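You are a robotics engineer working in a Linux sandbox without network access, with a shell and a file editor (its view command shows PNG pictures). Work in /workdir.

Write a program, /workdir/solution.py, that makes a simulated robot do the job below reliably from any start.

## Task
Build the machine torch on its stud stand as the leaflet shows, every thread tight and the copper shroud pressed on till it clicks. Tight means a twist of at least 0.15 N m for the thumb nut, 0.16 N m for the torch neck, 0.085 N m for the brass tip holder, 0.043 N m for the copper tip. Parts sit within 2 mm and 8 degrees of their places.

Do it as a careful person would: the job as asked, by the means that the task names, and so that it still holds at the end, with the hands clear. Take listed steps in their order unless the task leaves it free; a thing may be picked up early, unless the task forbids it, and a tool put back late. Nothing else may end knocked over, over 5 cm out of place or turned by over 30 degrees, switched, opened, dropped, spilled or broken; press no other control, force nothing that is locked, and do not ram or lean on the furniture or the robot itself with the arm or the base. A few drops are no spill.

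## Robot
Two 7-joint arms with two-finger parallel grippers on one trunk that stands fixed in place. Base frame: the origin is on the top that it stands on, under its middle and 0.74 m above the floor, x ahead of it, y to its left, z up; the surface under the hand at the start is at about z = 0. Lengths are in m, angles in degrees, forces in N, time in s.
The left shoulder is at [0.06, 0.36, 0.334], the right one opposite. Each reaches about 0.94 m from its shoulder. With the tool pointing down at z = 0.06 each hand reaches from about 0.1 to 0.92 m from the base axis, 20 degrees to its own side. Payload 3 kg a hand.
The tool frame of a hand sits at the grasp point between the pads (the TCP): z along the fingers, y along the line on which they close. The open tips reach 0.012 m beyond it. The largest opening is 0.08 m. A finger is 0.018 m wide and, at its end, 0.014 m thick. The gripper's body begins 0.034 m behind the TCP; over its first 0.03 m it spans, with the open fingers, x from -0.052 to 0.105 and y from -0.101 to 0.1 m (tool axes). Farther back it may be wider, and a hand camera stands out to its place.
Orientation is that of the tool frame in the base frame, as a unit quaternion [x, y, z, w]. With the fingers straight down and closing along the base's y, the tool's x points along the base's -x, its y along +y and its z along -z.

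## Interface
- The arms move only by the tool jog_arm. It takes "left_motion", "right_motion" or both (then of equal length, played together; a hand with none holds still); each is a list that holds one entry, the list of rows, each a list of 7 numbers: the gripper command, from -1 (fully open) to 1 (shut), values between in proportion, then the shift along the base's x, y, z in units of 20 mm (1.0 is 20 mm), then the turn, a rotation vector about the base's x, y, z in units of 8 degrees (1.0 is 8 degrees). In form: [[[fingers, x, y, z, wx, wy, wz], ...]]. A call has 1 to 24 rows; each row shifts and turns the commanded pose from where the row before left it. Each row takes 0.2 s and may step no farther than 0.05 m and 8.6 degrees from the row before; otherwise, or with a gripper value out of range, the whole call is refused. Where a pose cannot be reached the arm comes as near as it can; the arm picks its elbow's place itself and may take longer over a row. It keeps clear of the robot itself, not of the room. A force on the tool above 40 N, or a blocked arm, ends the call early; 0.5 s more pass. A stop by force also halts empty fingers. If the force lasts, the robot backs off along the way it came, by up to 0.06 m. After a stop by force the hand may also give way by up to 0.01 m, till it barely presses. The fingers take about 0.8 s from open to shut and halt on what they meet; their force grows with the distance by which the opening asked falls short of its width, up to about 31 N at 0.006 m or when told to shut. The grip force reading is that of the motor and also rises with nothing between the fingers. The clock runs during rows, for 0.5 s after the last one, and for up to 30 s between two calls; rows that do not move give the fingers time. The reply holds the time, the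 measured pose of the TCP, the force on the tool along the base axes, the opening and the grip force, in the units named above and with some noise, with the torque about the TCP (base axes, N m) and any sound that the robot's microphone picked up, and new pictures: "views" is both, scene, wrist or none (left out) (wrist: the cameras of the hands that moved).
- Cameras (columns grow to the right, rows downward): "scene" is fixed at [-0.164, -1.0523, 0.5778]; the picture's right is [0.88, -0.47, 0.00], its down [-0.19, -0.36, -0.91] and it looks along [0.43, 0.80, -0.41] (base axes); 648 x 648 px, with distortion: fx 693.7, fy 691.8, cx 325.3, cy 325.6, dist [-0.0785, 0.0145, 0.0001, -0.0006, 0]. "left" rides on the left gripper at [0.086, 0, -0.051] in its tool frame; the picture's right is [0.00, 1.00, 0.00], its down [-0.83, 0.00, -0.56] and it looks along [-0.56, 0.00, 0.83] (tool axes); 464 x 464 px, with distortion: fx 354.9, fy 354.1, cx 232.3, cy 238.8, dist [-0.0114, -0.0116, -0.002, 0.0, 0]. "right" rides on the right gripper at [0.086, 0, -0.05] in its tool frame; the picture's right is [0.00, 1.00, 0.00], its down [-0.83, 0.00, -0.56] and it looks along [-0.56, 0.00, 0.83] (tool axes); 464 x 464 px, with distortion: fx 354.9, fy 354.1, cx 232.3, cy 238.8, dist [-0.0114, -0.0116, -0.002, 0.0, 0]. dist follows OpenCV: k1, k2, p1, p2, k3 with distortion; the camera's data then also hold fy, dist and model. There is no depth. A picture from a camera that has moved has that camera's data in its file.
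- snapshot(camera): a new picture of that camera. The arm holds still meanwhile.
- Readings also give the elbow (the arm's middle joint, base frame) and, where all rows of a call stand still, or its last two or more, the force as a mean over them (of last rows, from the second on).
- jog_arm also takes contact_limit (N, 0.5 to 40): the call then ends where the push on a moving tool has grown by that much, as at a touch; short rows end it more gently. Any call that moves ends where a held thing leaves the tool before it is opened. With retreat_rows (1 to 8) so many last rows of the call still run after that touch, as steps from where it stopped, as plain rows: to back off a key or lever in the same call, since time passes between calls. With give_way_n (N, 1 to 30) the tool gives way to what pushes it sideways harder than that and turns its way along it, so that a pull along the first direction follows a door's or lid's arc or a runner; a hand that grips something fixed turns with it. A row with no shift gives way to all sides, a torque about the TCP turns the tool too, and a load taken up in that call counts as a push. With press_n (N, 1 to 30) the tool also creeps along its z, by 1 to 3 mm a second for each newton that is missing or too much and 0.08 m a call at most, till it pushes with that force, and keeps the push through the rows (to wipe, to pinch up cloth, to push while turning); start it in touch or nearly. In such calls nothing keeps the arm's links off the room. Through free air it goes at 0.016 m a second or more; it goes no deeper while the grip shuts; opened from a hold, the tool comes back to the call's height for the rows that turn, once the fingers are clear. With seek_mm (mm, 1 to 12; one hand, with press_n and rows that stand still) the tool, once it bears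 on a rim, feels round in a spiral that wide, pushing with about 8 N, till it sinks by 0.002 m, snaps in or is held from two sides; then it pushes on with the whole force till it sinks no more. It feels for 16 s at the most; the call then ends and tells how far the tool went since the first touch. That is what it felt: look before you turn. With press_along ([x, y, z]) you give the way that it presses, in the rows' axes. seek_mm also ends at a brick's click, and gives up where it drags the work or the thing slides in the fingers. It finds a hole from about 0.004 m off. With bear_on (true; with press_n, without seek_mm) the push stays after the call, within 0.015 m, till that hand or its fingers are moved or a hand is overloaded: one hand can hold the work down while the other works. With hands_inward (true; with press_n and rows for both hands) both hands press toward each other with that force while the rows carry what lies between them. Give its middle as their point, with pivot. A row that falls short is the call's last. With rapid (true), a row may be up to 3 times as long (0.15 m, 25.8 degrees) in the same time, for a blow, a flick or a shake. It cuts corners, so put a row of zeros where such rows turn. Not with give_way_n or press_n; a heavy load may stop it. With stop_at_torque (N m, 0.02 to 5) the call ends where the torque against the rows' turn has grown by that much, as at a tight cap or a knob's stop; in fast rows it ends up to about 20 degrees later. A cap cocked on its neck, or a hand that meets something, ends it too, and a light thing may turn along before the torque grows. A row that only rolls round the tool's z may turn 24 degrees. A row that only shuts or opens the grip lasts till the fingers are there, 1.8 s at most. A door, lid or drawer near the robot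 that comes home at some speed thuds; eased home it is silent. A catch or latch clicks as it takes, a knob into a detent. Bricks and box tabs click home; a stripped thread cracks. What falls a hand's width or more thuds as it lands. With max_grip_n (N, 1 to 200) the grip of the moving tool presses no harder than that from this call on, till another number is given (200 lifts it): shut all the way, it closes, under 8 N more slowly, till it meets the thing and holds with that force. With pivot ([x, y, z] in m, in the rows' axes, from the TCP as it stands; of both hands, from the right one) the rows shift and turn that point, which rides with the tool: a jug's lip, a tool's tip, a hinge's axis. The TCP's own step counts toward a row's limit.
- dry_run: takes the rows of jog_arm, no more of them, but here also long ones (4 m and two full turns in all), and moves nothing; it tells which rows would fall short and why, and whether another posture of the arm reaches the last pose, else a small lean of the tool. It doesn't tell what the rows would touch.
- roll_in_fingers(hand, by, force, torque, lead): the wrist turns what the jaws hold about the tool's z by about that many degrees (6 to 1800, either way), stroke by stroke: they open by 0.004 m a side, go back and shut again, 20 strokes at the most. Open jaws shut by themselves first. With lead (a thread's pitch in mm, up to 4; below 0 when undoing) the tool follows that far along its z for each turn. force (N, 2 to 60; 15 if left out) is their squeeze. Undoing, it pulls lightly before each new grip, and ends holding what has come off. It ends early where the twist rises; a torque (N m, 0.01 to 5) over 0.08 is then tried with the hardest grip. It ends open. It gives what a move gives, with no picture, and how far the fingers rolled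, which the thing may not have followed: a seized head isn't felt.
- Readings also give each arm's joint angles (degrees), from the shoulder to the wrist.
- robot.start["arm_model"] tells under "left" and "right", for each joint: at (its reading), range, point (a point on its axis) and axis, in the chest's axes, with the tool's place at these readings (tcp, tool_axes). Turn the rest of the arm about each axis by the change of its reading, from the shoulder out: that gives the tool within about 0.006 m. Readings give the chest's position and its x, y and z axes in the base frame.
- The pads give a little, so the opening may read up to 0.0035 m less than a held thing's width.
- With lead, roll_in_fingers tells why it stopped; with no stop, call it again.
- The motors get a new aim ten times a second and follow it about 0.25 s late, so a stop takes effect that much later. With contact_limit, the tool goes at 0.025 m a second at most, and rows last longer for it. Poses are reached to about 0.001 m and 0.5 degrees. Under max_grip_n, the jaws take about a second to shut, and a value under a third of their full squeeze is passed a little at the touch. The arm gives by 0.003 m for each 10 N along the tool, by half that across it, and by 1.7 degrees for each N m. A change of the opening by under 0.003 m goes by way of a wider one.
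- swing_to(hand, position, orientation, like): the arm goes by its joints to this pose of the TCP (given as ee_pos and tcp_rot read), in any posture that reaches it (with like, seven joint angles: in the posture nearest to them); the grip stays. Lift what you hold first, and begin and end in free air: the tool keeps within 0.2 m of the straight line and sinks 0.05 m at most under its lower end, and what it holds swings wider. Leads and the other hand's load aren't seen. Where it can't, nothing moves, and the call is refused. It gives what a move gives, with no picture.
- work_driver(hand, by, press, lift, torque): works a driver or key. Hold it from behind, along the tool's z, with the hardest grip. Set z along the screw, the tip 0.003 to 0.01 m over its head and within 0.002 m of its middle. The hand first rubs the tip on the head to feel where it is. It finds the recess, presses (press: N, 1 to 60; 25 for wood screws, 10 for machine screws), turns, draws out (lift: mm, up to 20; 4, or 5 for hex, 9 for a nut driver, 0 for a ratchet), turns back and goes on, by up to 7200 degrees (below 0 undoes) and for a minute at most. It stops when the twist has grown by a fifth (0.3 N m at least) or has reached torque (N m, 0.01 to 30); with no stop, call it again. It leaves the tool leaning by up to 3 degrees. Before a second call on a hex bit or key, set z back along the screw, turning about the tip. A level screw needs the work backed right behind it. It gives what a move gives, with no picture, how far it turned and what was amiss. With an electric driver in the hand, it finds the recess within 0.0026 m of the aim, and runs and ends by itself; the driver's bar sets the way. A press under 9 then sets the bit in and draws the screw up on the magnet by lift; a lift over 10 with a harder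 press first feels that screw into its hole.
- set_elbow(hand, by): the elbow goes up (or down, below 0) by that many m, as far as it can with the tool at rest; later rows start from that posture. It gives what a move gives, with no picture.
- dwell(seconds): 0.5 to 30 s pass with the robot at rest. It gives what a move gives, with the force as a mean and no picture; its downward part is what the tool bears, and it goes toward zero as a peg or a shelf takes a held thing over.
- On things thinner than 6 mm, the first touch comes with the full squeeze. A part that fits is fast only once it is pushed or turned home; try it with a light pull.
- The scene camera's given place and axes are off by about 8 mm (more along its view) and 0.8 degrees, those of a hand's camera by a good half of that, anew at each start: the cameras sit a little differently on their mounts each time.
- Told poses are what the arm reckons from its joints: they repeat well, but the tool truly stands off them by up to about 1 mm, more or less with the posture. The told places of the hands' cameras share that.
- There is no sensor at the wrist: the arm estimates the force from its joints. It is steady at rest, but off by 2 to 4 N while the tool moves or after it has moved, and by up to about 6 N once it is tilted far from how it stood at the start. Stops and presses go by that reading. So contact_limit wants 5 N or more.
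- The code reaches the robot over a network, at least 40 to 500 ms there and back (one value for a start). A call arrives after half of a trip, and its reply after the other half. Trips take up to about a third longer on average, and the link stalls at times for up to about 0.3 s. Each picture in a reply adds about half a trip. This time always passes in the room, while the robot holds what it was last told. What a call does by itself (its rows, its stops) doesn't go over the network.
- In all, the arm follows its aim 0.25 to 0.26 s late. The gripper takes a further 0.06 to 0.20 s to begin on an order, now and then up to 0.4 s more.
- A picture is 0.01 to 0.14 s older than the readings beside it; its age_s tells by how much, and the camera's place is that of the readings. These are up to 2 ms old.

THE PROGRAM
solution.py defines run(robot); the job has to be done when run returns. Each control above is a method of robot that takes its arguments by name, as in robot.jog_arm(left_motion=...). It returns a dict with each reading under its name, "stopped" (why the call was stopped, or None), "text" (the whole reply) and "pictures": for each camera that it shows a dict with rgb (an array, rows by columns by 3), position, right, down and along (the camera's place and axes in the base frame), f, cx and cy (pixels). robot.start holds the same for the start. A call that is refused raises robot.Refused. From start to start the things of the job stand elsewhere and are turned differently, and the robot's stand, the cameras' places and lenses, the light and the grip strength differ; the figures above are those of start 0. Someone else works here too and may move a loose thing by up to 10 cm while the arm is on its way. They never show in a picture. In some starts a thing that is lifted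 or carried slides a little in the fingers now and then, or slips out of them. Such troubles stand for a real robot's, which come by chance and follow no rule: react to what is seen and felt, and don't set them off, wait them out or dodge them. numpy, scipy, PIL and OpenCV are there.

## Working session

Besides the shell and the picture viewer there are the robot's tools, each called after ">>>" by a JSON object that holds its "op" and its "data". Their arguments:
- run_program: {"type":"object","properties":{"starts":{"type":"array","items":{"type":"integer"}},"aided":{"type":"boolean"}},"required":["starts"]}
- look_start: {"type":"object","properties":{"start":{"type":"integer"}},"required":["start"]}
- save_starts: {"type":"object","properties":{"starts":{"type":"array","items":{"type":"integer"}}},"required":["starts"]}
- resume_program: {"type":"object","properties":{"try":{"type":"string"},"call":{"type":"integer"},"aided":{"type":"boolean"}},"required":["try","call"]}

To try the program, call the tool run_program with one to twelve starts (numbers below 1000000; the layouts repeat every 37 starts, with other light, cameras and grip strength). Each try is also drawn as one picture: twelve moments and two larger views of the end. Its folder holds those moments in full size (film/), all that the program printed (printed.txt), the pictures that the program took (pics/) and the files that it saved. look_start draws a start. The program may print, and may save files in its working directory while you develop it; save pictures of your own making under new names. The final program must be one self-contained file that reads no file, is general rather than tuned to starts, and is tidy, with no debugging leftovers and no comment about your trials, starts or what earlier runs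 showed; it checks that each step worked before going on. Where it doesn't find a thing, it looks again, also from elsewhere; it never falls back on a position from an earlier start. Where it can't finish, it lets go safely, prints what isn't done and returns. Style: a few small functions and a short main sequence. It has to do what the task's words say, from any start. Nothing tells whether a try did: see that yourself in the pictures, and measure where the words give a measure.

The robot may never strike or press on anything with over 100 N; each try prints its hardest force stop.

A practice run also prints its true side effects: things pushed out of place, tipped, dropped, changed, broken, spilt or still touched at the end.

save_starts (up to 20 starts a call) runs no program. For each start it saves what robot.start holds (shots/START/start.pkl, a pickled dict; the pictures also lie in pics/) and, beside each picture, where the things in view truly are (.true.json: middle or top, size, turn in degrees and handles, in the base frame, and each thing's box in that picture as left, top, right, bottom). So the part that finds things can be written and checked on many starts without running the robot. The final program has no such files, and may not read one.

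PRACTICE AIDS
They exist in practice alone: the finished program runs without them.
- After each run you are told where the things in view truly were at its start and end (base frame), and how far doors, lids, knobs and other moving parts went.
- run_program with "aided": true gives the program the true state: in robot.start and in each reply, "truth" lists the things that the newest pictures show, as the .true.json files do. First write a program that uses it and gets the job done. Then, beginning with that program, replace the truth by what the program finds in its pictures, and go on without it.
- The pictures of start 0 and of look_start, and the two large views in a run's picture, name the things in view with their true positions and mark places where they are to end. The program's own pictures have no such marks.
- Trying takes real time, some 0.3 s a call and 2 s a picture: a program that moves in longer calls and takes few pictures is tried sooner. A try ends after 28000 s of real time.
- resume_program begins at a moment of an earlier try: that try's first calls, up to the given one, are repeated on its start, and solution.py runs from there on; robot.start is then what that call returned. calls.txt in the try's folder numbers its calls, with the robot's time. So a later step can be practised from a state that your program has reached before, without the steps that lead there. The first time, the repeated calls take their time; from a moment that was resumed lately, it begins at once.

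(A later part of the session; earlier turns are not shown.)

```bash
cd /workdir; cat src/g_work* 
```

```text
# ------------------------------------------------------------------ handling

STILL = [[1, 0, 0, 0, 0, 0, 0]] * 2   # rows in which a hand that holds something stands still
FIRM = 31                             # N


@dataclass
class Place:
    """Where a part is to go: its seats, how far above them it begins to go on and ends, and the thing under them."""
    seats: np.ndarray
    entry: float
    base: Thing


def squeeze(kind):
    return FIRM if kind in PLATES + LONG_PARTS else 16 if kind == "insulator ring" else 25


def home_in(arm, thing, hold, others):
    """From the standoff, measures the part on the way in, and brings the open fingers round it."""
    level = angle(thing.axis, UP) % 90 < 0.1 or angle(thing.axis, UP) % 90 > 89.9
    spread = (1.5, 1.5, 1) + (0.001 if level else 1.5,) * 2 + (3,)
    known = replace(thing)
    arm.reach(backed(thing.T @ hold, STANDOFF))
    views = look_across(arm)
    for back in (STANDOFF, 0.03):
        if back < STANDOFF:
            arm.reach(backed(thing.T @ hold, back))
        views.append(look(arm))
        seen = track(known, views, spread, others)
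        note('   home_in', round(seen.score, 2), round(rate(seen, views[-1:], others, TRUST), 2), ((seen.middle - known.middle) * 1000).round(1), turn_of(seen.T[:3, :3] @ known.T[:3, :3].T).round(1), off_truth(arm.cell, seen))
        if not in_sight(seen, views[-1], others):
            raise Mishap(f"the {thing.kind} is not where it was")
        thing.T = seen.T
    arm.reach(backed(thing.T @ hold, 0.012), contact_limit=10)
    arm.reach(thing.T @ hold, contact_limit=8)


def grip(arm, thing, width):
    """Shuts the fingers on the part, which is the arm's load from then on."""
    arm.set_fingers(0, max_grip_n=squeeze(thing.kind))
    if not width - 3.5 * MM < arm.gap < width + 2.5 * MM:
        arm.set_fingers(opening_for(thing.kind))
        raise Mishap(f"the fingers did not shut on the {thing.kind}")
    arm.load, arm.up = Thing(thing.kind, inv(arm.T) @ thing.T), arm.T[2, :3]
    arm.load.T[1, 3] -= arm.load.middle[1]


def check_grip(arm, view, pushed=False):
    """Measures how the load sits in the fingers. It slides up or down; that it has turned needs a push or clear signs."""
    known, pads = arm.carried[0], arm.T @ pose([0, 0, 6 * MM])
    ups = [arm.T[2, :3]] + [arm.up] * (angle(arm.up, arm.T[2, :3]) > 20)
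    slides = [(0.05 + 3 * abs(x), 0.5, 0.05 + 3 * abs(z)) for x, _, z in ups]
    yaw, others = 0.001 if known.shape.round else 0.5, arm.cell.around(known)
    slid = max((track(known, [view], (*slide, 0.05, 0.1, yaw), others, pads) for slide in slides), key=lambda seen: seen.score)
    turned = track(known, [view], (*np.max(slides, 0) + [0.5, 0, 0.5], 0.5, 8, yaw), others, pads)
    seen = turned if turned.score > slid.score * (1.15 if pushed else 1.4) else slid
    note('   check_grip', round(slid.score, 2), round(turned.score, 2), ((slid.middle - known.middle) @ pads[:3, :3] * 1000).round(1), ((turned.middle - known.middle) @ pads[:3, :3] * 1000).round(1), (turn_of(turned.T[:3, :3] @ known.T[:3, :3].T) @ pads[:3, :3]).round(1)[1], 'TURNED' * (seen is turned), off_truth(arm.cell, seen))
    if not in_sight(seen, view, others):
        raise Mishap(f"the {known.kind} has shifted in the fingers")
    if seen is slid and np.abs((seen.middle - known.middle) @ pads[:3, [0, 2]]).max() < 1.5 * MM:
        seen = fit(known, [view], (0.03, 0.4, 0.03, 0.05, 0.1, yaw), others, pads)
    arm.load.T, arm.up = inv(arm.T) @ seen.T, ups[0]


def lift(arm):
    """Raises the load till it is clear of what it stood on or between."""
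    cell, held = arm.cell, arm.carried[0]
    rises = np.arange(0.015, 0.13, 0.005)
    gaps = cell.distance(apply(held.T, held.shape.skin) + rises[:, None, None] * UP).min(1)
    arm.slide(shifted(arm.T, rises[np.argmax(gaps > 0.012)] * UP), speed=0.4)
    arm.back_off(0.03)
    check_grip(arm, look(arm))


def let_go(arm):
    """Opens the fingers and draws the hand back. Gives the part that it held."""
    thing, arm.load = arm.carried[0], None
    arm.set_fingers(opening_for(thing.kind))
    arm.back_off(0.015, speed=0.3)
    arm.back_off(0.045)
    return thing


def pick(cell, thing, plan):
    _, arm, posture, thing.T, hold = plan
    note('PICK', thing.kind, arm.side, round(plan[0], 1), hold["pitch"], (hold["T"][:3, 3] * 1000).round(1), round(float(tilt_of(thing.T @ hold["T"]))))
    arm.other.make_room(thing.middle)
    arm.set_fingers(opening_for(thing.kind))
    if not arm.travel(posture):
        raise Mishap(f"the hand finds no way to the {thing.kind}")
    home_in(arm, thing, hold["T"], cell.around(thing))
    grip(arm, thing, hold["width"])
    cell.things.remove(thing)
    lift(arm)
    return arm


def hand_over(giver, seats):
    """Passes the load to the other hand, which takes it so that it can go on the seats."""
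    taker, kind = giver.other, giver.load.kind
    taker.set_fingers(opening_for(kind))
    for (giver_q, taker_q, giver.load.T, hold), _ in zip(plan_handover(giver, seats), range(6)):
        note('HANDOVER', giver_q.round(), taker_q.round(), hold["pitch"], (hold["T"][:3, 3] * 1000).round(1))
        taker.make_room(giver.chain.forward(giver_q)[0][0, :3, 3])
        if giver.travel(giver_q) and taker.travel(taker_q):
            break
    else:
        raise Mishap(f"the hands find no way to pass the {kind} on")
    check_grip(giver, look(giver))
    thing = giver.carried[0]
    home_in(taker, thing, hold["T"], [])
    grip(taker, thing, hold["width"])
    let_go(giver)
    taker.back_off(0.03)
    giver.make_room(seats[0, :3, 3])
    check_grip(taker, look(taker))
    return taker


def aim(arm, place, seat):
    """Brings the load over the seat, measuring both by the camera. Gives the seat as this hand sees it."""
    cell, base, seen = arm.cell, place.base, seat
    high = clear_height(cell, seat, arm.load.kind)
    arm.slide(lookout(seat @ inv(arm.load.T), high))
    views = look_across(arm)
    for heights in ([high, place.entry + 0.006], [place.entry + 0.003]):
        views.append(look(arm))
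        check_grip(arm, views[-1])
        found = track(base, views, (1.2, 1.2, 0.8, 0.001, 0.001, 0.001 if base.shape.round else 0.5), cell.around(base))
        note('   aim', len(views), round(found.score, 2), ((found.middle - base.middle) * 1000).round(1), turn_of(found.T[:3, :3] @ base.T[:3, :3].T).round(2))
        if found.score > FAINT / 2:
            seen = found.T @ inv(base.T) @ seat
        for height in heights:
            (arm.slide if height == high else arm.reach)(shifted(seen, height * UP) @ inv(arm.load.T))
    return seen


def sink(arm, seat, force):
    """Lowers the load to the seat, slowly at the end, till it meets something."""
    for height, speed in ((5 * MM, 0.08), (-2.5 * MM, 0.035)):
        drop = arm.carried[0].T[2, 3] - seat[2, 3] - height
        if drop > MM and arm.slide(shifted(arm.aim, -drop * UP), speed, contact_limit=force)["stopped"]:
            break


def lower(arm, seat, entry):
    """Lowers the load into or over what it goes on; if it meets a rim, feels for the hole. Tells whether it is down."""
    def height():
        return 0 if arm.cell.clicked else arm.carried[0].T[2, 3] - seat[2, 3]

    enough, arm.cell.clicked = np.clip(entry / 2, 1.7 * MM, 3.2 * MM), False
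    sink(arm, seat, 6)
    note('   lower', round(height() * 1000, 1), 'of', round(entry * 1000, 1), ((arm.carried[0].T[:2, 3] - seat[:2, 3]) * 1000).round(1))
    for _ in range(2):
        if height() > enough:
            arm.jog(STILL, press_n=8, seek_mm=3, press_along=[0, 0, -1])
            check_grip(arm, look(arm), pushed=True)
            note('   sought', round(height() * 1000, 1), ((arm.carried[0].T[:2, 3] - seat[:2, 3]) * 1000).round(1))
            if angle(arm.carried[0].axis, seat[:3, 2]) > 6 and not arm.cell.clicked:
                return False
        if enough < height() < entry - 3 * MM:
            sink(arm, seat, 12)
            note('   lower', round(height() * 1000, 1))
    return height() < enough


def put(arm, place):
    """Brings the load onto its place, by way of the other hand if need be. Gives the arm that holds it, and the seat."""
    def ways():
        return ways_to_put(arm, arm.load, place.seats) or ways_to_put(arm, arm.load, place.seats, short=2 * MM)

    if not ways():
        arm = hand_over(arm, place.seats)
    arm.other.make_room(place.seats[0, :3, 3])
    seat = next((seat for posture, seat in ways() if arm.travel(posture)), None)
    if seat is None:
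        raise Mishap(f"the hand finds no way to set the {arm.load.kind} down")
    note('PUT', arm.load.kind, arm.side, arm.q.round())
    for _ in range(3):
        seen = aim(arm, place, seat)
        if lower(arm, seen, place.entry):
            return arm, seen
        rise = clear_height(arm.cell, seat, arm.load.kind) + seat[2, 3] - arm.carried[0].T[2, 3]
        arm.slide(shifted(arm.T, rise * UP), speed=0.3)
    raise Mishap(f"the {arm.load.kind} does not go on")


def blockers(cell, thing, seats):
    """The loose parts that keep this one from going to the seats, and else a plan to pick it."""
    found = in_the_way(cell, thing, -MM) + ([] if seats is None else in_the_way(cell, Thing(thing.kind, seats[0]), 4 * MM))
    found = [other for other in found if other is not thing]
    plan = None if found else plan_pick(cell, thing, seats, [thing])
    if found or plan:
        return found, plan
    places = np.array([thing.middle] + ([] if seats is None else [seats[0, :3, 3]]))
    near = sorted((other for other in cell.loose if other is not thing),
                  key=lambda other: other.distance(places, 0.2).min() - other.box[1][2] / 2)
    count = next((n for n in (1, 2, 4) if plan_pick(cell, thing, seats, [thing] + near[:n])), 0)
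    return near[:count][::-1], None


def rake(cell, thing, neck, waiting):
    """Draws a part away from the robot's base, where no hand can go, with the torch neck. Tells whether it could."""
    rakes, ideal = plan_rakes(cell, thing), Thing(RAKE, inv(pose([0, 0, 0.066], DOWN)))
    seats = next((stroke[0] for stroke in rakes if any(way_to_rake(arm, ideal, [stroke]) for arm in cell.arms)), None)
    if seats is None:
        return False
    arm = fetch(cell, neck, seats, (*waiting, thing))
    way = way_to_rake(arm, arm.load, rakes)
    if way is None:
        arm = hand_over(arm, seats)
        way = way_to_rake(arm, arm.load, rakes)
    arm.other.make_room(thing.middle)
    if way is None or not arm.travel(way[0]):
        raise Mishap(f"the hand finds no way behind the {thing.kind}")
    _, seat, shift = way
    note('RAKE', thing.kind, arm.side, arm.q.round(), (shift * 1000).round(), round(angle(seat[:3, 2], UP)), round(float(tilt_of(arm.T))))
    check_grip(arm, look(arm))
    arm.reach(shifted(seat, 0.03 * UP) @ inv(arm.load.T), contact_limit=8)
    arm.reach(seat @ inv(arm.load.T), speed=0.1, contact_limit=6)
    thing.T = shifted(thing.T, shift - RAKE_GAP * unit(shift))
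    arm.slide(shifted(arm.aim, shift), speed=0.1, contact_limit=8)
    arm.slide(shifted(arm.aim, 0.04 * UP), speed=0.3)
    check_grip(arm, look(arm), pushed=True)
    put_away(arm)
    return True


def dislodge(cell, thing, waiting):
    """Moves a part that cannot be taken up as it should be to a better spot. Gives it as it lies then."""
    plan = plan_pick(cell, thing, None, [thing])
    neck = next((other for other in cell.loose if other.kind == RAKE and other not in (*waiting, thing)), None)
    if not plan and neck and cell.elbow_room(thing.middle) < 0.15 and rake(cell, thing, neck, waiting):
        return thing
    plan = plan or plan_pick(cell, thing, None, [thing], scant=True)
    if not plan:
        raise Mishap(f"the hands have no room for the {thing.kind}")
    return put_away(pick(cell, thing, plan))


def fetch(cell, thing, seats=None, waiting=()):
    """Takes the part up for the seats, after setting aside what is in its way. Gives the arm that holds it."""
    for _ in range(6):
        inspect(cell, thing)
        found, plan = blockers(cell, thing, seats)
        if plan:
            return pick(cell, thing, plan)
        found = [other for other in found if other not in waiting]
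        note('ASIDE', (found + [thing])[0].kind, (found + [thing])[0].middle.round(3))
        if found:
            put_away(fetch(cell, found[0], None, (*waiting, thing)))
        else:
            thing = dislodge(cell, thing, waiting)
    raise Mishap(f"the {thing.kind} is shut in")


def put_away(arm):
    """Sets the load down on a free spot, level if the hand can do that. Gives it as it lies there."""
    cell, kind = arm.cell, arm.load.kind
    hanging = Thing(kind, pose(arm.T[:3, 3], DOWN) @ arm.load.T)
    for resting in (levelled(hanging), hanging):
        tips = apply(resting.T @ inv(arm.load.T), [[-0.009, 0, 0.012], [0.009, 0, 0.012]])
        for seats in free_seats(cell, resting, min(resting.box[0][2], tips[:, 2].min() - 2 * MM)):
            arm.other.make_room(seats[0, :3, 3])
            for posture, seat in ways_to_put(arm, arm.load, seats, count=2):
                if arm.travel(posture):
                    arm.reach(shifted(seat, 0.012 * UP) @ inv(arm.load.T), speed=0.5, contact_limit=8)
                    sink(arm, seat, 6)
                    cell.things.append(replace(let_go(arm), score=LIKELY))
                    return cell.things[-1]
    raise Mishap(f"the {arm.side} hand finds no place to lay the {kind} down")
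```

```bash
cd /workdir; cat src/d_arm*
```

```text
# ------------------------------------------------------------------ arms

def balls(xs, ys, zs, r):
    return [(x * MM, y * MM, z * MM, r * MM) for x in xs for y in ys for z in zs]


HAND_BALLS = np.array(
    balls((-9, 9), range(-88, 89, 16), (-46,), 13) + balls((0,), range(-80, 81, 20), (-62, -82), 23)
    + balls((-41,), (-12, 0, 12), (-44, -56), 13) + balls((92,), (0,), (-56,), 24) + balls((55,), (0,), (-74,), 14)
    + balls((0,), (0,), (-130, -165, -200, -240), 47) + balls((0,), (-60, 60), (-123,), 30))
FINGER_BALLS = np.array(
    balls((-6, 0, 6), (3, 7, 11), (9,), 3) + balls((-8, 0, 8), (0.5,), (11.5,), 0.5) + balls((-5, 5), (4, 10), (3, -4), 4.3)
    + balls((-4, 4), (12,), (-13,), 6.5) + balls((-4, 4), (16,), (-21,), 6.5) + balls((-4, 4), (20,), (-29,), 6.5))
POST_BALLS = np.array(balls((0,), (0,), (20, 60), 50) + balls((50,), (0,), (80,), 35)
                      + [ball for z in range(100, 800, 30) for ball in balls((12 - 0.22 * z,), (0,), (z,), 26)])
LINK_RADII = np.array([90, 98, 74, 74, 62, 62, 62, 60, 60, 60, 60, 60, 58, 58, 58, 43, 43, 43, 53, 56]) * MM
GUARD = 0.014   # the robot lets its parts come no nearer to each other
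TRUNK_LINKS, WRIST_LINKS = 10, 15   # balls before the first never meet the table; the hand may meet them
ELBOWS = np.array([[-0.7 * bend, 15, bend, 120, 0, 50, 0] for bend in (0, -35, 35, -75, 75)]
                  + [[side * 10, 25, side * 10, 150, side * 145, -10, 0] for side in (-1, 1)])   # wrist turned over


def gripper_balls(gap):
    finger = FINGER_BALLS + [0, gap / 2, 0, 0]
    return np.vstack([finger, finger * [1, -1, 1, 1], HAND_BALLS])


def ball_gap(a, ra, b, rb):
    """The least gap between two sets of balls, for each posture of a batch."""
    square = (a * a).sum(-1)[..., :, None] + (b * b).sum(-1)[..., None, :] - 2 * a @ np.swapaxes(b, -1, -2)
    return (np.sqrt(np.maximum(square, 0)) - ra[:, None] - rb).min(axis=(-1, -2))


class Chain:
    """The kinematics of one arm, for batches of postures (joint angles in degrees)."""

    def __init__(self, model, chest):
        self.zero = np.array(model["at"])
        self.low, self.high = np.array(model["range"]).T
        self.points = apply(chest, model["point"])
        self.axes = unit(np.array(model["axis"]) @ chest[:3, :3].T)
        x, _, z = np.array(model["tool_axes"])
        self.tool = chest @ frame(model["tcp"], z, x)
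        self.clockwise = np.sign(self.axes[6] @ self.tool[:3, 2])   # the way in which the last joint does up a thread

    def forward(self, Q):
        """Tool poses, joint points and joint axes."""
        turns = np.radians(np.atleast_2d(Q) - self.zero)[:, :, None, None]
        T = np.tile(np.eye(4), (len(turns), 1, 1))
        points, axes = [], []
        for i, (point, axis) in enumerate(zip(self.points, self.axes)):
            points.append(T[:, :3, :3] @ point + T[:, :3, 3])
            axes.append(T[:, :3, :3] @ axis)
            K = np.zeros((4, 4))
            K[:3, :3], K[:3, 3] = np.cross(np.eye(3), axis), np.cross(point, axis)
            T = T @ (np.eye(4) + np.sin(turns[:, i]) * K + (1 - np.cos(turns[:, i])) * (K @ K))
        return T @ self.tool, np.stack(points, 1), np.stack(axes, 1)

    def solve(self, goals, Q, rounds=4, free=False):
        """Postures near Q that reach the goals, and which of them do. If free, the last joint may wrap round."""
        Q = np.array(Q, float)
        for i in range(rounds + 1):
            T, points, axes = self.forward(Q)
            twist = Rotation.from_matrix(goals[:, :3, :3] @ np.swapaxes(T[:, :3, :3], 1, 2)).as_rotvec()
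            error = np.hstack([goals[:, :3, 3] - T[:, :3, 3], 0.3 * twist])
            if i == rounds:
                break
            J = np.concatenate([np.cross(axes, T[:, None, :3, 3] - points), 0.3 * axes], axis=2)
            eased = J * np.array([1, 1, 0.05 if free else 1, 1, 1, 1, 1])[:, None]
            square = np.swapaxes(J, 1, 2) @ eased + 1e-4 * np.eye(6)
            step = np.degrees(eased @ np.linalg.solve(square, error[..., None]))[..., 0]
            Q += step * np.minimum(1, 35 / np.maximum(np.abs(step).max(1, keepdims=True), 1e-9))
            Q[:, :6] = np.clip(Q[:, :6], self.low[:6] + 2, self.high[:6] - 2)
        if free:
            middle = (self.low[6] + self.high[6]) / 2
            Q[:, 6] = (Q[:, 6] - middle + 180) % 360 - 180 + middle
        return Q, (np.linalg.norm(error, axis=1) < 0.4 * MM) & (self.slack(Q) > 1.5)

    def slack(self, Q):
        return np.minimum(Q - self.low, self.high - Q).min(-1)

    def wound(self, Q):
        """How far the last joint has gone clockwise from its stop."""
        return (Q[..., 6] - (self.low[6] if self.clockwise > 0 else self.high[6])) * self.clockwise

    def postures(self, goals, seeds=ELBOWS):
        """Postures for each goal, one from each seed that leads there: (index of the goal, posture)."""
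        index = np.repeat(np.arange(len(goals)), len(seeds))
        wrist = goals[index, :3, 3] - 0.2 * goals[index, :3, 2] - self.points[1]
        Q = np.tile(seeds, (len(goals), 1))
        Q[:, 0] += np.degrees(np.arctan2(wrist[:, 1], wrist[:, 0])) * self.axes[0, 2]
        T = self.forward(Q)[0]
        x = np.einsum("nij,ni->nj", T[:, :3, :3], goals[index, :3, 0])
        Q[:, 6] += np.degrees(np.arctan2(x[:, 1], x[:, 0])) * self.clockwise
        Q, good = self.solve(goals[index], Q, rounds=18, free=True)
        return index[good], Q[good]

    def links(self, Q):
        """Tool poses and the middles of the balls that stand for the links, from the foot to the wrist."""
        T, P, A = self.forward(Q)
        shoulder, upper, elbow, wrist = P[:, 1], P[:, 2], P[:, 3], P[:, 5]
        fore = wrist + ((elbow - wrist) * A[:, 4]).sum(1, keepdims=True) * A[:, 4]
        foot, aside = shoulder * [1, 1, 0], A[:, 5] * self.axes[0, 2]   # the arms are mirror images
        middles = [foot + [0, 0, 0.05], foot + [-0.08, 0, 0.05], foot + 0.14 * UP, foot + 0.21 * UP]
        middles += [shoulder + s * A[:, 1] for s in (-0.07, 0, 0.07)]
        middles += [shoulder + t * (upper - shoulder) for t in (0.35, 0.55, 0.75)]
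        middles += [elbow + s * A[:, 3] for s in (-0.055, 0.055)]
        middles += [fore + t * (wrist - fore) for t in (0.15, 0.3, 0.43)]
        middles += [fore + t * (wrist - fore) + 0.075 * aside for t in (0.55, 0.7, 0.85)]
        middles += [wrist + s * aside for s in (0.08, 0.02)]
        return T, np.stack(middles, 1)


class Arm:
    """One arm: its readings, what it holds, how near it comes to things, and its moves."""

    def __init__(self, cell, side):
        self.cell, self.side = cell, side
        start = cell.readings
        self.chain = Chain(start["arm_model"][side], pose(start["chest position"], np.array(start["chest axes"]).T))
        self.foot = self.chain.points[1] * [1, 1, 0]
        self.aim, self.opening = self.T, self.gap   # what the arm and the fingers were last told
        self.load = None        # the held thing, with its pose in the tool frame
        self.up = -UP           # the way up in the tool frame, when the load was last measured
        self.mount = np.eye(4)  # the camera's true pose in the frame of its told one
        self.white = None       # the table's colour, as the camera sees it

    def reading(self, name):
        return np.array(self.cell.readings[f"{self.side}_{name}"])

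    @property
    def q(self):
        return self.reading("joint angles")

    @property
    def T(self):
        return pose(self.reading("ee_pos"), Rotation.from_quat(self.reading("tcp_rot")).as_matrix())

    @property
    def gap(self):
        return float(self.reading("finger_gap"))

    @property
    def carried(self):
        """A list of the held thing, as it is in the room."""
        return [] if self.load is None else [Thing(self.load.kind, self.T @ self.load.T)]

    @property
    def other(self):
        return next(arm for arm in self.cell.arms if arm is not self)

    def body(self, Q, gap, tool=None):
        """Middles and radii of the balls of the links and the gripper."""
        T, links = self.chain.links(Q)
        T = T if tool is None else tool[None]
        hand = gripper_balls(gap)
        middles = hand[:, :3] @ np.swapaxes(T[:, :3, :3], 1, 2) + T[:, None, :3, 3]
        return np.concatenate([links, middles], axis=1), np.r_[LINK_RADII, hand[:, 3]]

    def robot_gap(self, Q, opening=None, other_q=None):
        """The gap to the robot's own body, for each posture."""
        P, r = self.body(Q, self.opening if opening is None else opening)
        big = r > 0.012
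        big[len(LINK_RADII):len(LINK_RADII) + 2 * len(FINGER_BALLS):6] = True
        P, r = P[:, big], r[big]
        theirs, their_r = self.other.body(self.other.q if other_q is None else other_q, self.other.opening)
        fixed, fixed_r = np.vstack([theirs[0, big], POST_BALLS[:, :3]]), np.r_[their_r[big], POST_BALLS[:, 3]]
        own = ball_gap(P[:, :TRUNK_LINKS - 1], r[:TRUNK_LINKS - 1], P[:, WRIST_LINKS + 1:], r[WRIST_LINKS + 1:])
        return np.minimum(own, ball_gap(P[:, 7:], r[7:], fixed, fixed_r))

    def room_gap(self, Q):
        """The gap of the arm and its load to the table and the things on it, for each posture."""
        P, r = self.body(Q, self.opening)
        gap = (self.cell.distance(P[:, TRUNK_LINKS:], (), 0.1) - r[TRUNK_LINKS:]).min(1)
        if self.load is not None:
            corners = apply(self.chain.forward(Q)[0] @ self.load.T, self.load.shape.corners)
            gap = np.minimum(gap, self.cell.distance(corners).min(1))
        return gap

    # -- moves

    def rows(self, goal, speed=1.0):
        shift, twist = goal[:3, 3] - self.aim[:3, 3], turn_of(goal[:3, :3] @ self.aim[:3, :3].T)
        n = max(1, math.ceil(max(np.linalg.norm(shift) / 0.03, np.linalg.norm(twist) / 8) / speed))
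        return [[1 - self.opening / 0.04, *(shift / n / 0.02).tolist(), *(twist / n / 8).tolist()]] * n

    def jog(self, rows, **options):
        for i in range(0, len(rows), 24):
            reply = self.cell.call("jog_arm", **{self.side + "_motion": [rows[i:i + 24]]}, **options)
            step = np.sum(rows[i:i + 24], axis=0)[1:] * np.repeat([0.02, math.radians(8)], 3)
            if "row's line" in str(reply["stopped"]):
                self.aim = shifted(self.aim, unit(step[:3]) * (unit(step[:3]) @ (self.T - self.aim)[:3, 3]))
            elif reply["stopped"] or "press_n" in options or "out of reach" in reply["text"]:
                self.aim = self.T
            else:
                self.aim = nudged(self.aim, step)
            self.check_load(reply)
            if reply["stopped"]:
                break
        return reply

    def check_load(self, reply):
        """After a stop or a change of the opening, feels whether the load is still between the fingers."""
        if self.load is not None and (reply["stopped"] or self.gap < self.load.shape.width - 4 * MM):
            self.cell.call("jog_arm", **{self.side + "_motion": [[[1, 0, 0, 0, 0, 0, 0]]]})
            if self.gap < 3 * MM:
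                kind, self.load, self.cell.last_seen = self.load.kind, None, self.T[:3, 3] * [1, 1, 0]
                raise Mishap(f"the {kind} slipped out of the fingers")

    def slide(self, goal, speed=1.0, **options):
        """Goes straight to the goal."""
        return self.jog(self.rows(goal, speed), **options)

    def reach(self, goal, **options):
        """Goes straight to the goal and makes sure that it got there."""
        self.slide(goal, **options)
        if apart(self.T, goal)[0] > 2 * MM:
            raise Mishap(f"the {self.side} hand is held up")

    def back_off(self, by, speed=1.0):
        self.slide(self.aim @ pose([0, 0, -by]), speed)

    def set_fingers(self, opening, **options):
        self.opening = float(np.clip(opening, 0, 0.08))
        return self.jog([[1 - self.opening / 0.04, 0, 0, 0, 0, 0, 0]], **options)

    def follow(self, Q, goals, steps=5):
        """The postures in which the arm gets from Q straight to the goals, and which of them it reaches."""
        T = self.chain.forward(Q)[0]
        twist = Rotation.from_matrix(goals[:, :3, :3] @ np.swapaxes(T[:, :3, :3], 1, 2)).as_rotvec()
        good, trail = np.ones(len(T), bool), []
        for t in np.linspace(0, 1, steps + 1)[1:]:
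            between = T + t * (goals - T)
            between[:, :3, :3] = Rotation.from_rotvec(t * twist).as_matrix() @ T[:, :3, :3]
            Q, reached = self.chain.solve(between, np.atleast_2d(Q), rounds=3)
            good &= reached
            trail.append(Q)
        return np.stack(trail, 1), good

    def ways_in(self, goals, starts, opening):
        """Postures at the starts from which the arm goes straight to the goals: (index of the goal, posture, cost)."""
        index, Q = self.chain.postures(goals)
        if not len(Q):
            return index, Q, np.zeros(0)
        trail, good = self.follow(Q, starts[index], 3)
        first, resting = trail[:, -1], self.other.rest(goals[0, :3, 3])
        links = self.chain.links(Q)[1][:, TRUNK_LINKS:]
        room = (self.cell.distance(links, (), 0.1) - LINK_RADII[TRUNK_LINKS:]).min(1)
        near = np.minimum(self.robot_gap(Q, opening, resting), self.robot_gap(first, opening, resting))
        cost = self.effort(first) + np.maximum(0, 12 - self.chain.slack(Q)) / 6 + np.maximum(0, 0.03 - near) * 150
        good &= (room > 0.008) & (near > GUARD) & (self.chain.slack(Q) > 3)
        return index[good], first[good], cost[good]

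    def margin(self, Q, other_q=None):
        """By how much the postures keep clearer than a free move needs."""
        return np.minimum(self.room_gap(Q) - 0.026, self.robot_gap(Q, None, other_q) - 0.02)

    def leg_is_clear(self, a, b):
        Q = np.linspace(a, b, 3 + int(np.abs(b - a).max() / 2.5))
        T = self.chain.forward(Q)[0]
        z, margin = T[:, 2, 3], self.margin(Q)
        from_end = [np.linalg.norm(T[:, :3, 3] - T[i, :3, 3], axis=1) for i in (0, -1)]
        need = np.minimum(0, np.minimum(margin[0] + 0.2 * from_end[0], margin[-1] + 0.2 * from_end[1]) - 0.002)
        return (margin >= need).all() and z.min() > min(z[0], z[-1]) - 0.04

    def stations(self, q):
        """Postures above q, by way of which the arm may leave or reach it."""
        T = self.chain.forward(q)[0][0]
        toward = unit((self.foot + [0.35, 0, 0] - T[:3, 3]) * [1, 1, 0])
        goals = np.array([shifted(T, h * (UP + k * toward)) for h in (0.04, 0.08, 0.14, 0.22, 0.32) for k in (0, 0.6)])
        trail, good = self.follow(np.tile(q, (len(goals), 1)), goals)
        return [s for s in trail[good, -1] if self.margin(s)[0] > 0 and self.leg_is_clear(q, s)]

    def route(self, goal):
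        """Postures that lead to the goal by clear legs, or None."""
        q = self.q
        if self.leg_is_clear(q, goal):
            return [goal]
        starts, ends = [q] + self.stations(q), [goal] + self.stations(goal)
        pairs = sorted(((i, j) for i in range(len(starts)) for j in range(len(ends))), key=lambda ij: max(ij) + sum(ij))
        for i, j in pairs[1:40]:
            if self.leg_is_clear(starts[i], ends[j]):
                return [starts[i]] * (i > 0) + [ends[j]] * (j > 0) + [goal]
        middle = (starts[-1] + ends[-1]) / 2 + [0, -15, 0, -15, 0, 15, 0]
        vias = middle + np.random.default_rng(0).normal(0, 25, (80, 7))
        for via in vias[(self.chain.slack(vias) > 5) & (self.margin(vias) > 0)]:
            if self.leg_is_clear(starts[-1], via) and self.leg_is_clear(via, ends[-1]):
                return starts[1:][-1:] + [via] + ends[1:][-1:] + [goal]
        return None

    def swing_to(self, q):
        """Tells whether the robot agreed to swing to the posture."""
        T = self.chain.forward(q)[0][0]
        try:
            reply = self.cell.call("swing_to", hand=self.side, position=T[:3, 3].tolist(), like=q.tolist(),
                                   orientation=Rotation.from_matrix(T[:3, :3]).as_quat().tolist())
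        except self.cell.robot.Refused:
            return False
        self.aim = self.T if reply["stopped"] else T
        self.check_load(reply)
        return True

    def swing(self, end):
        """Goes by its joints straight to the posture, by rows where a swing is refused. Tells whether it got there."""
        legs = math.ceil(np.abs((end - self.q) / [50, 50, 50, 50, 70, 70, 150]).max())
        stops = np.linspace(self.q, end, 4 * legs + 1)[1:]
        while len(stops):
            done = next((n for n in range(min(4, len(stops)), 0, -1) if self.swing_to(stops[n - 1])), 0)
            goal, stops = self.chain.forward(stops[max(0, done - 1)])[0][0], stops[max(1, done):]
            if not done:
                self.slide(goal)
            if self.cell.readings["stopped"] or apart(self.T, goal)[0] > 0.01:
                return False
        return True

    def travel(self, goal):
        """Swings to the posture by a clear way. Tells whether it got there."""
        route = self.route(goal)
        return route is not None and all(self.swing(end) for end in route)

    def effort(self, Q):
        """What speaks against each posture: a long way, a joint near its end, the elbow aside, the wrist turned over."""
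        way = np.abs((Q - self.q) * [1, 1, 1, 1, 0.6, 0.6, 0.35]).max(1)
        return way / 100 + np.maximum(0, 12 - self.chain.slack(Q)) / 12 + np.abs(Q[:, 2]) / 80 + (np.abs(Q[:, 4]) / 130) ** 2

    def go_to_any(self, goals, costs=None):
        """Travels to the easiest of the goals that is clear. Gives its index, or None."""
        goals = np.array(goals)
        index, Q = self.chain.postures(goals)
        trail, near = self.follow(np.tile(self.q, (len(goals), 1)), goals)
        index, Q = np.r_[index, np.flatnonzero(near)], np.vstack([Q, trail[near, -1]])
        if not len(Q):
            return None
        cost = self.effort(Q) + (0 if costs is None else np.asarray(costs)[index])
        cost[self.margin(Q) < -0.008] = np.inf
        for k in np.argsort(cost)[:5]:
            if np.isfinite(cost[k]) and self.travel(Q[k]):
                return index[k]
        return None

    def unease(self, point):
        """How badly the arm is placed for work at the point."""
        reach = np.linalg.norm((point - self.foot)[:2])
        return max(0.36 - reach, 1.5 * (reach - 0.55), 0) + 0.08 * (self.bearing < self.other.bearing)

    @property
    def bearing(self):
        """The way in which the arm points: 0 is straight ahead, below 0 is outward."""
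        return self.q[0] + self.q[2]

    def rest(self, point):
        """A posture that is out of the way while the other arm works at the point."""
        toward = math.degrees(math.atan2(point[1] - self.foot[1], point[0] - self.foot[0])) * self.chain.axes[0, 2]
        return np.array([np.clip(toward - 110, -150, -50), 10, 0, 120, 0, 50, -45])

    def make_room(self, point):
        rest = self.rest(point)
        if np.abs(self.q - rest)[[1, 3, 5]].max() > 12 or self.bearing > rest[0] + 12:
            if not self.travel(np.r_[rest[:6], self.q[6]]) and not self.travel(rest):
                raise Mishap(f"the {self.side} arm finds no way to its resting place")


class Cell:
    """The robot and what is known of the things around it."""

    def __init__(self, robot):
        self.robot, self.readings = robot, dict(robot.start)
        self.things = []        # all that is known to stand on the table
        self.built = []         # of these, the stand and the parts that are in their places
        self.in_work = None     # the part that is on its place but not yet checked or tight
        self.mistaken = []      # what a closer look did not bear out
        self.last_seen = None   # the place where a part went missing
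        self.clicked = False    # whether a click was heard since a part began to go on
        self.mishaps = 0
        self.arms = [Arm(self, "left"), Arm(self, "right")]
        feet = [np.column_stack([arm.chain.links(arm.q)[1][0, :4], LINK_RADII[:4]]) for arm in self.arms]
        self.fixed = np.vstack(feet + [POST_BALLS[:16]])   # balls of those parts of the robot that never move

    def call(self, name, **arguments):
        reply = getattr(self.robot, name)(**arguments)
        self.readings.update(reply)
        self.clicked = "snap" in str(reply.get("heard")) or "click" in str(reply.get("heard")) or self.clicked
        return reply

    @property
    def loose(self):
        return [thing for thing in self.things if thing.kind in PARTS and thing not in self.built]

    def whim(self, count):
        """Random costs that grow with the mishaps of the present step, so that a new try goes another way."""
        return np.random.default_rng(self.mishaps).random(count) * min(self.mishaps, 3)

    def around(self, thing):
        """The other things that are near enough to hide it."""
        return [other for other in self.things
                if other is not thing and other.distance(thing.middle[None], 0.3)[0] < 0.1 + thing.shape.size]

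    def hand_gap(self, tools, gap, skip=(), within=0.012):
        """How near a gripper with that opening comes to the table, the things and the robot's base, at each tool pose."""
        hand = gripper_balls(gap)
        P = hand[:, :3] @ np.swapaxes(tools[:, :3, :3], 1, 2) + tools[:, None, :3, 3]
        small = hand[:, 3] < 0.01
        return np.minimum(within, np.min([
            (self.distance(P[:, small], skip, within + 0.007) - hand[small, 3]).min(1),
            (self.distance(P[:, ~small], skip, within + 0.05) - hand[~small, 3]).min(1) - 0.002,
            ball_gap(P[:, ~small], hand[~small, 3], self.fixed[:, :3], self.fixed[:, 3]) - GUARD], axis=0))

    def elbow_room(self, P):
        """How far the points are from the nearest of the arms' feet and the post between them, seen from above."""
        return np.min([np.linalg.norm((P - foot)[..., :2], axis=-1) for foot in (self.arms[0].foot, self.arms[1].foot, 0 * X)], axis=0)

    def distance(self, P, skip=(), within=0.05):
        """How far the points are from the table, the wall behind it and the things."""
        low, high = P.reshape(-1, 3).min(0) - within, P.reshape(-1, 3).max(0) + within
        gaps = [thing.distance(P, within) for thing in self.things
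                if thing not in skip and (thing.box[0] < high).all() and (thing.box[1] > low).all()]
        return np.min(gaps + [P[..., 2], 0.74 - P[..., 0]], axis=0)
```

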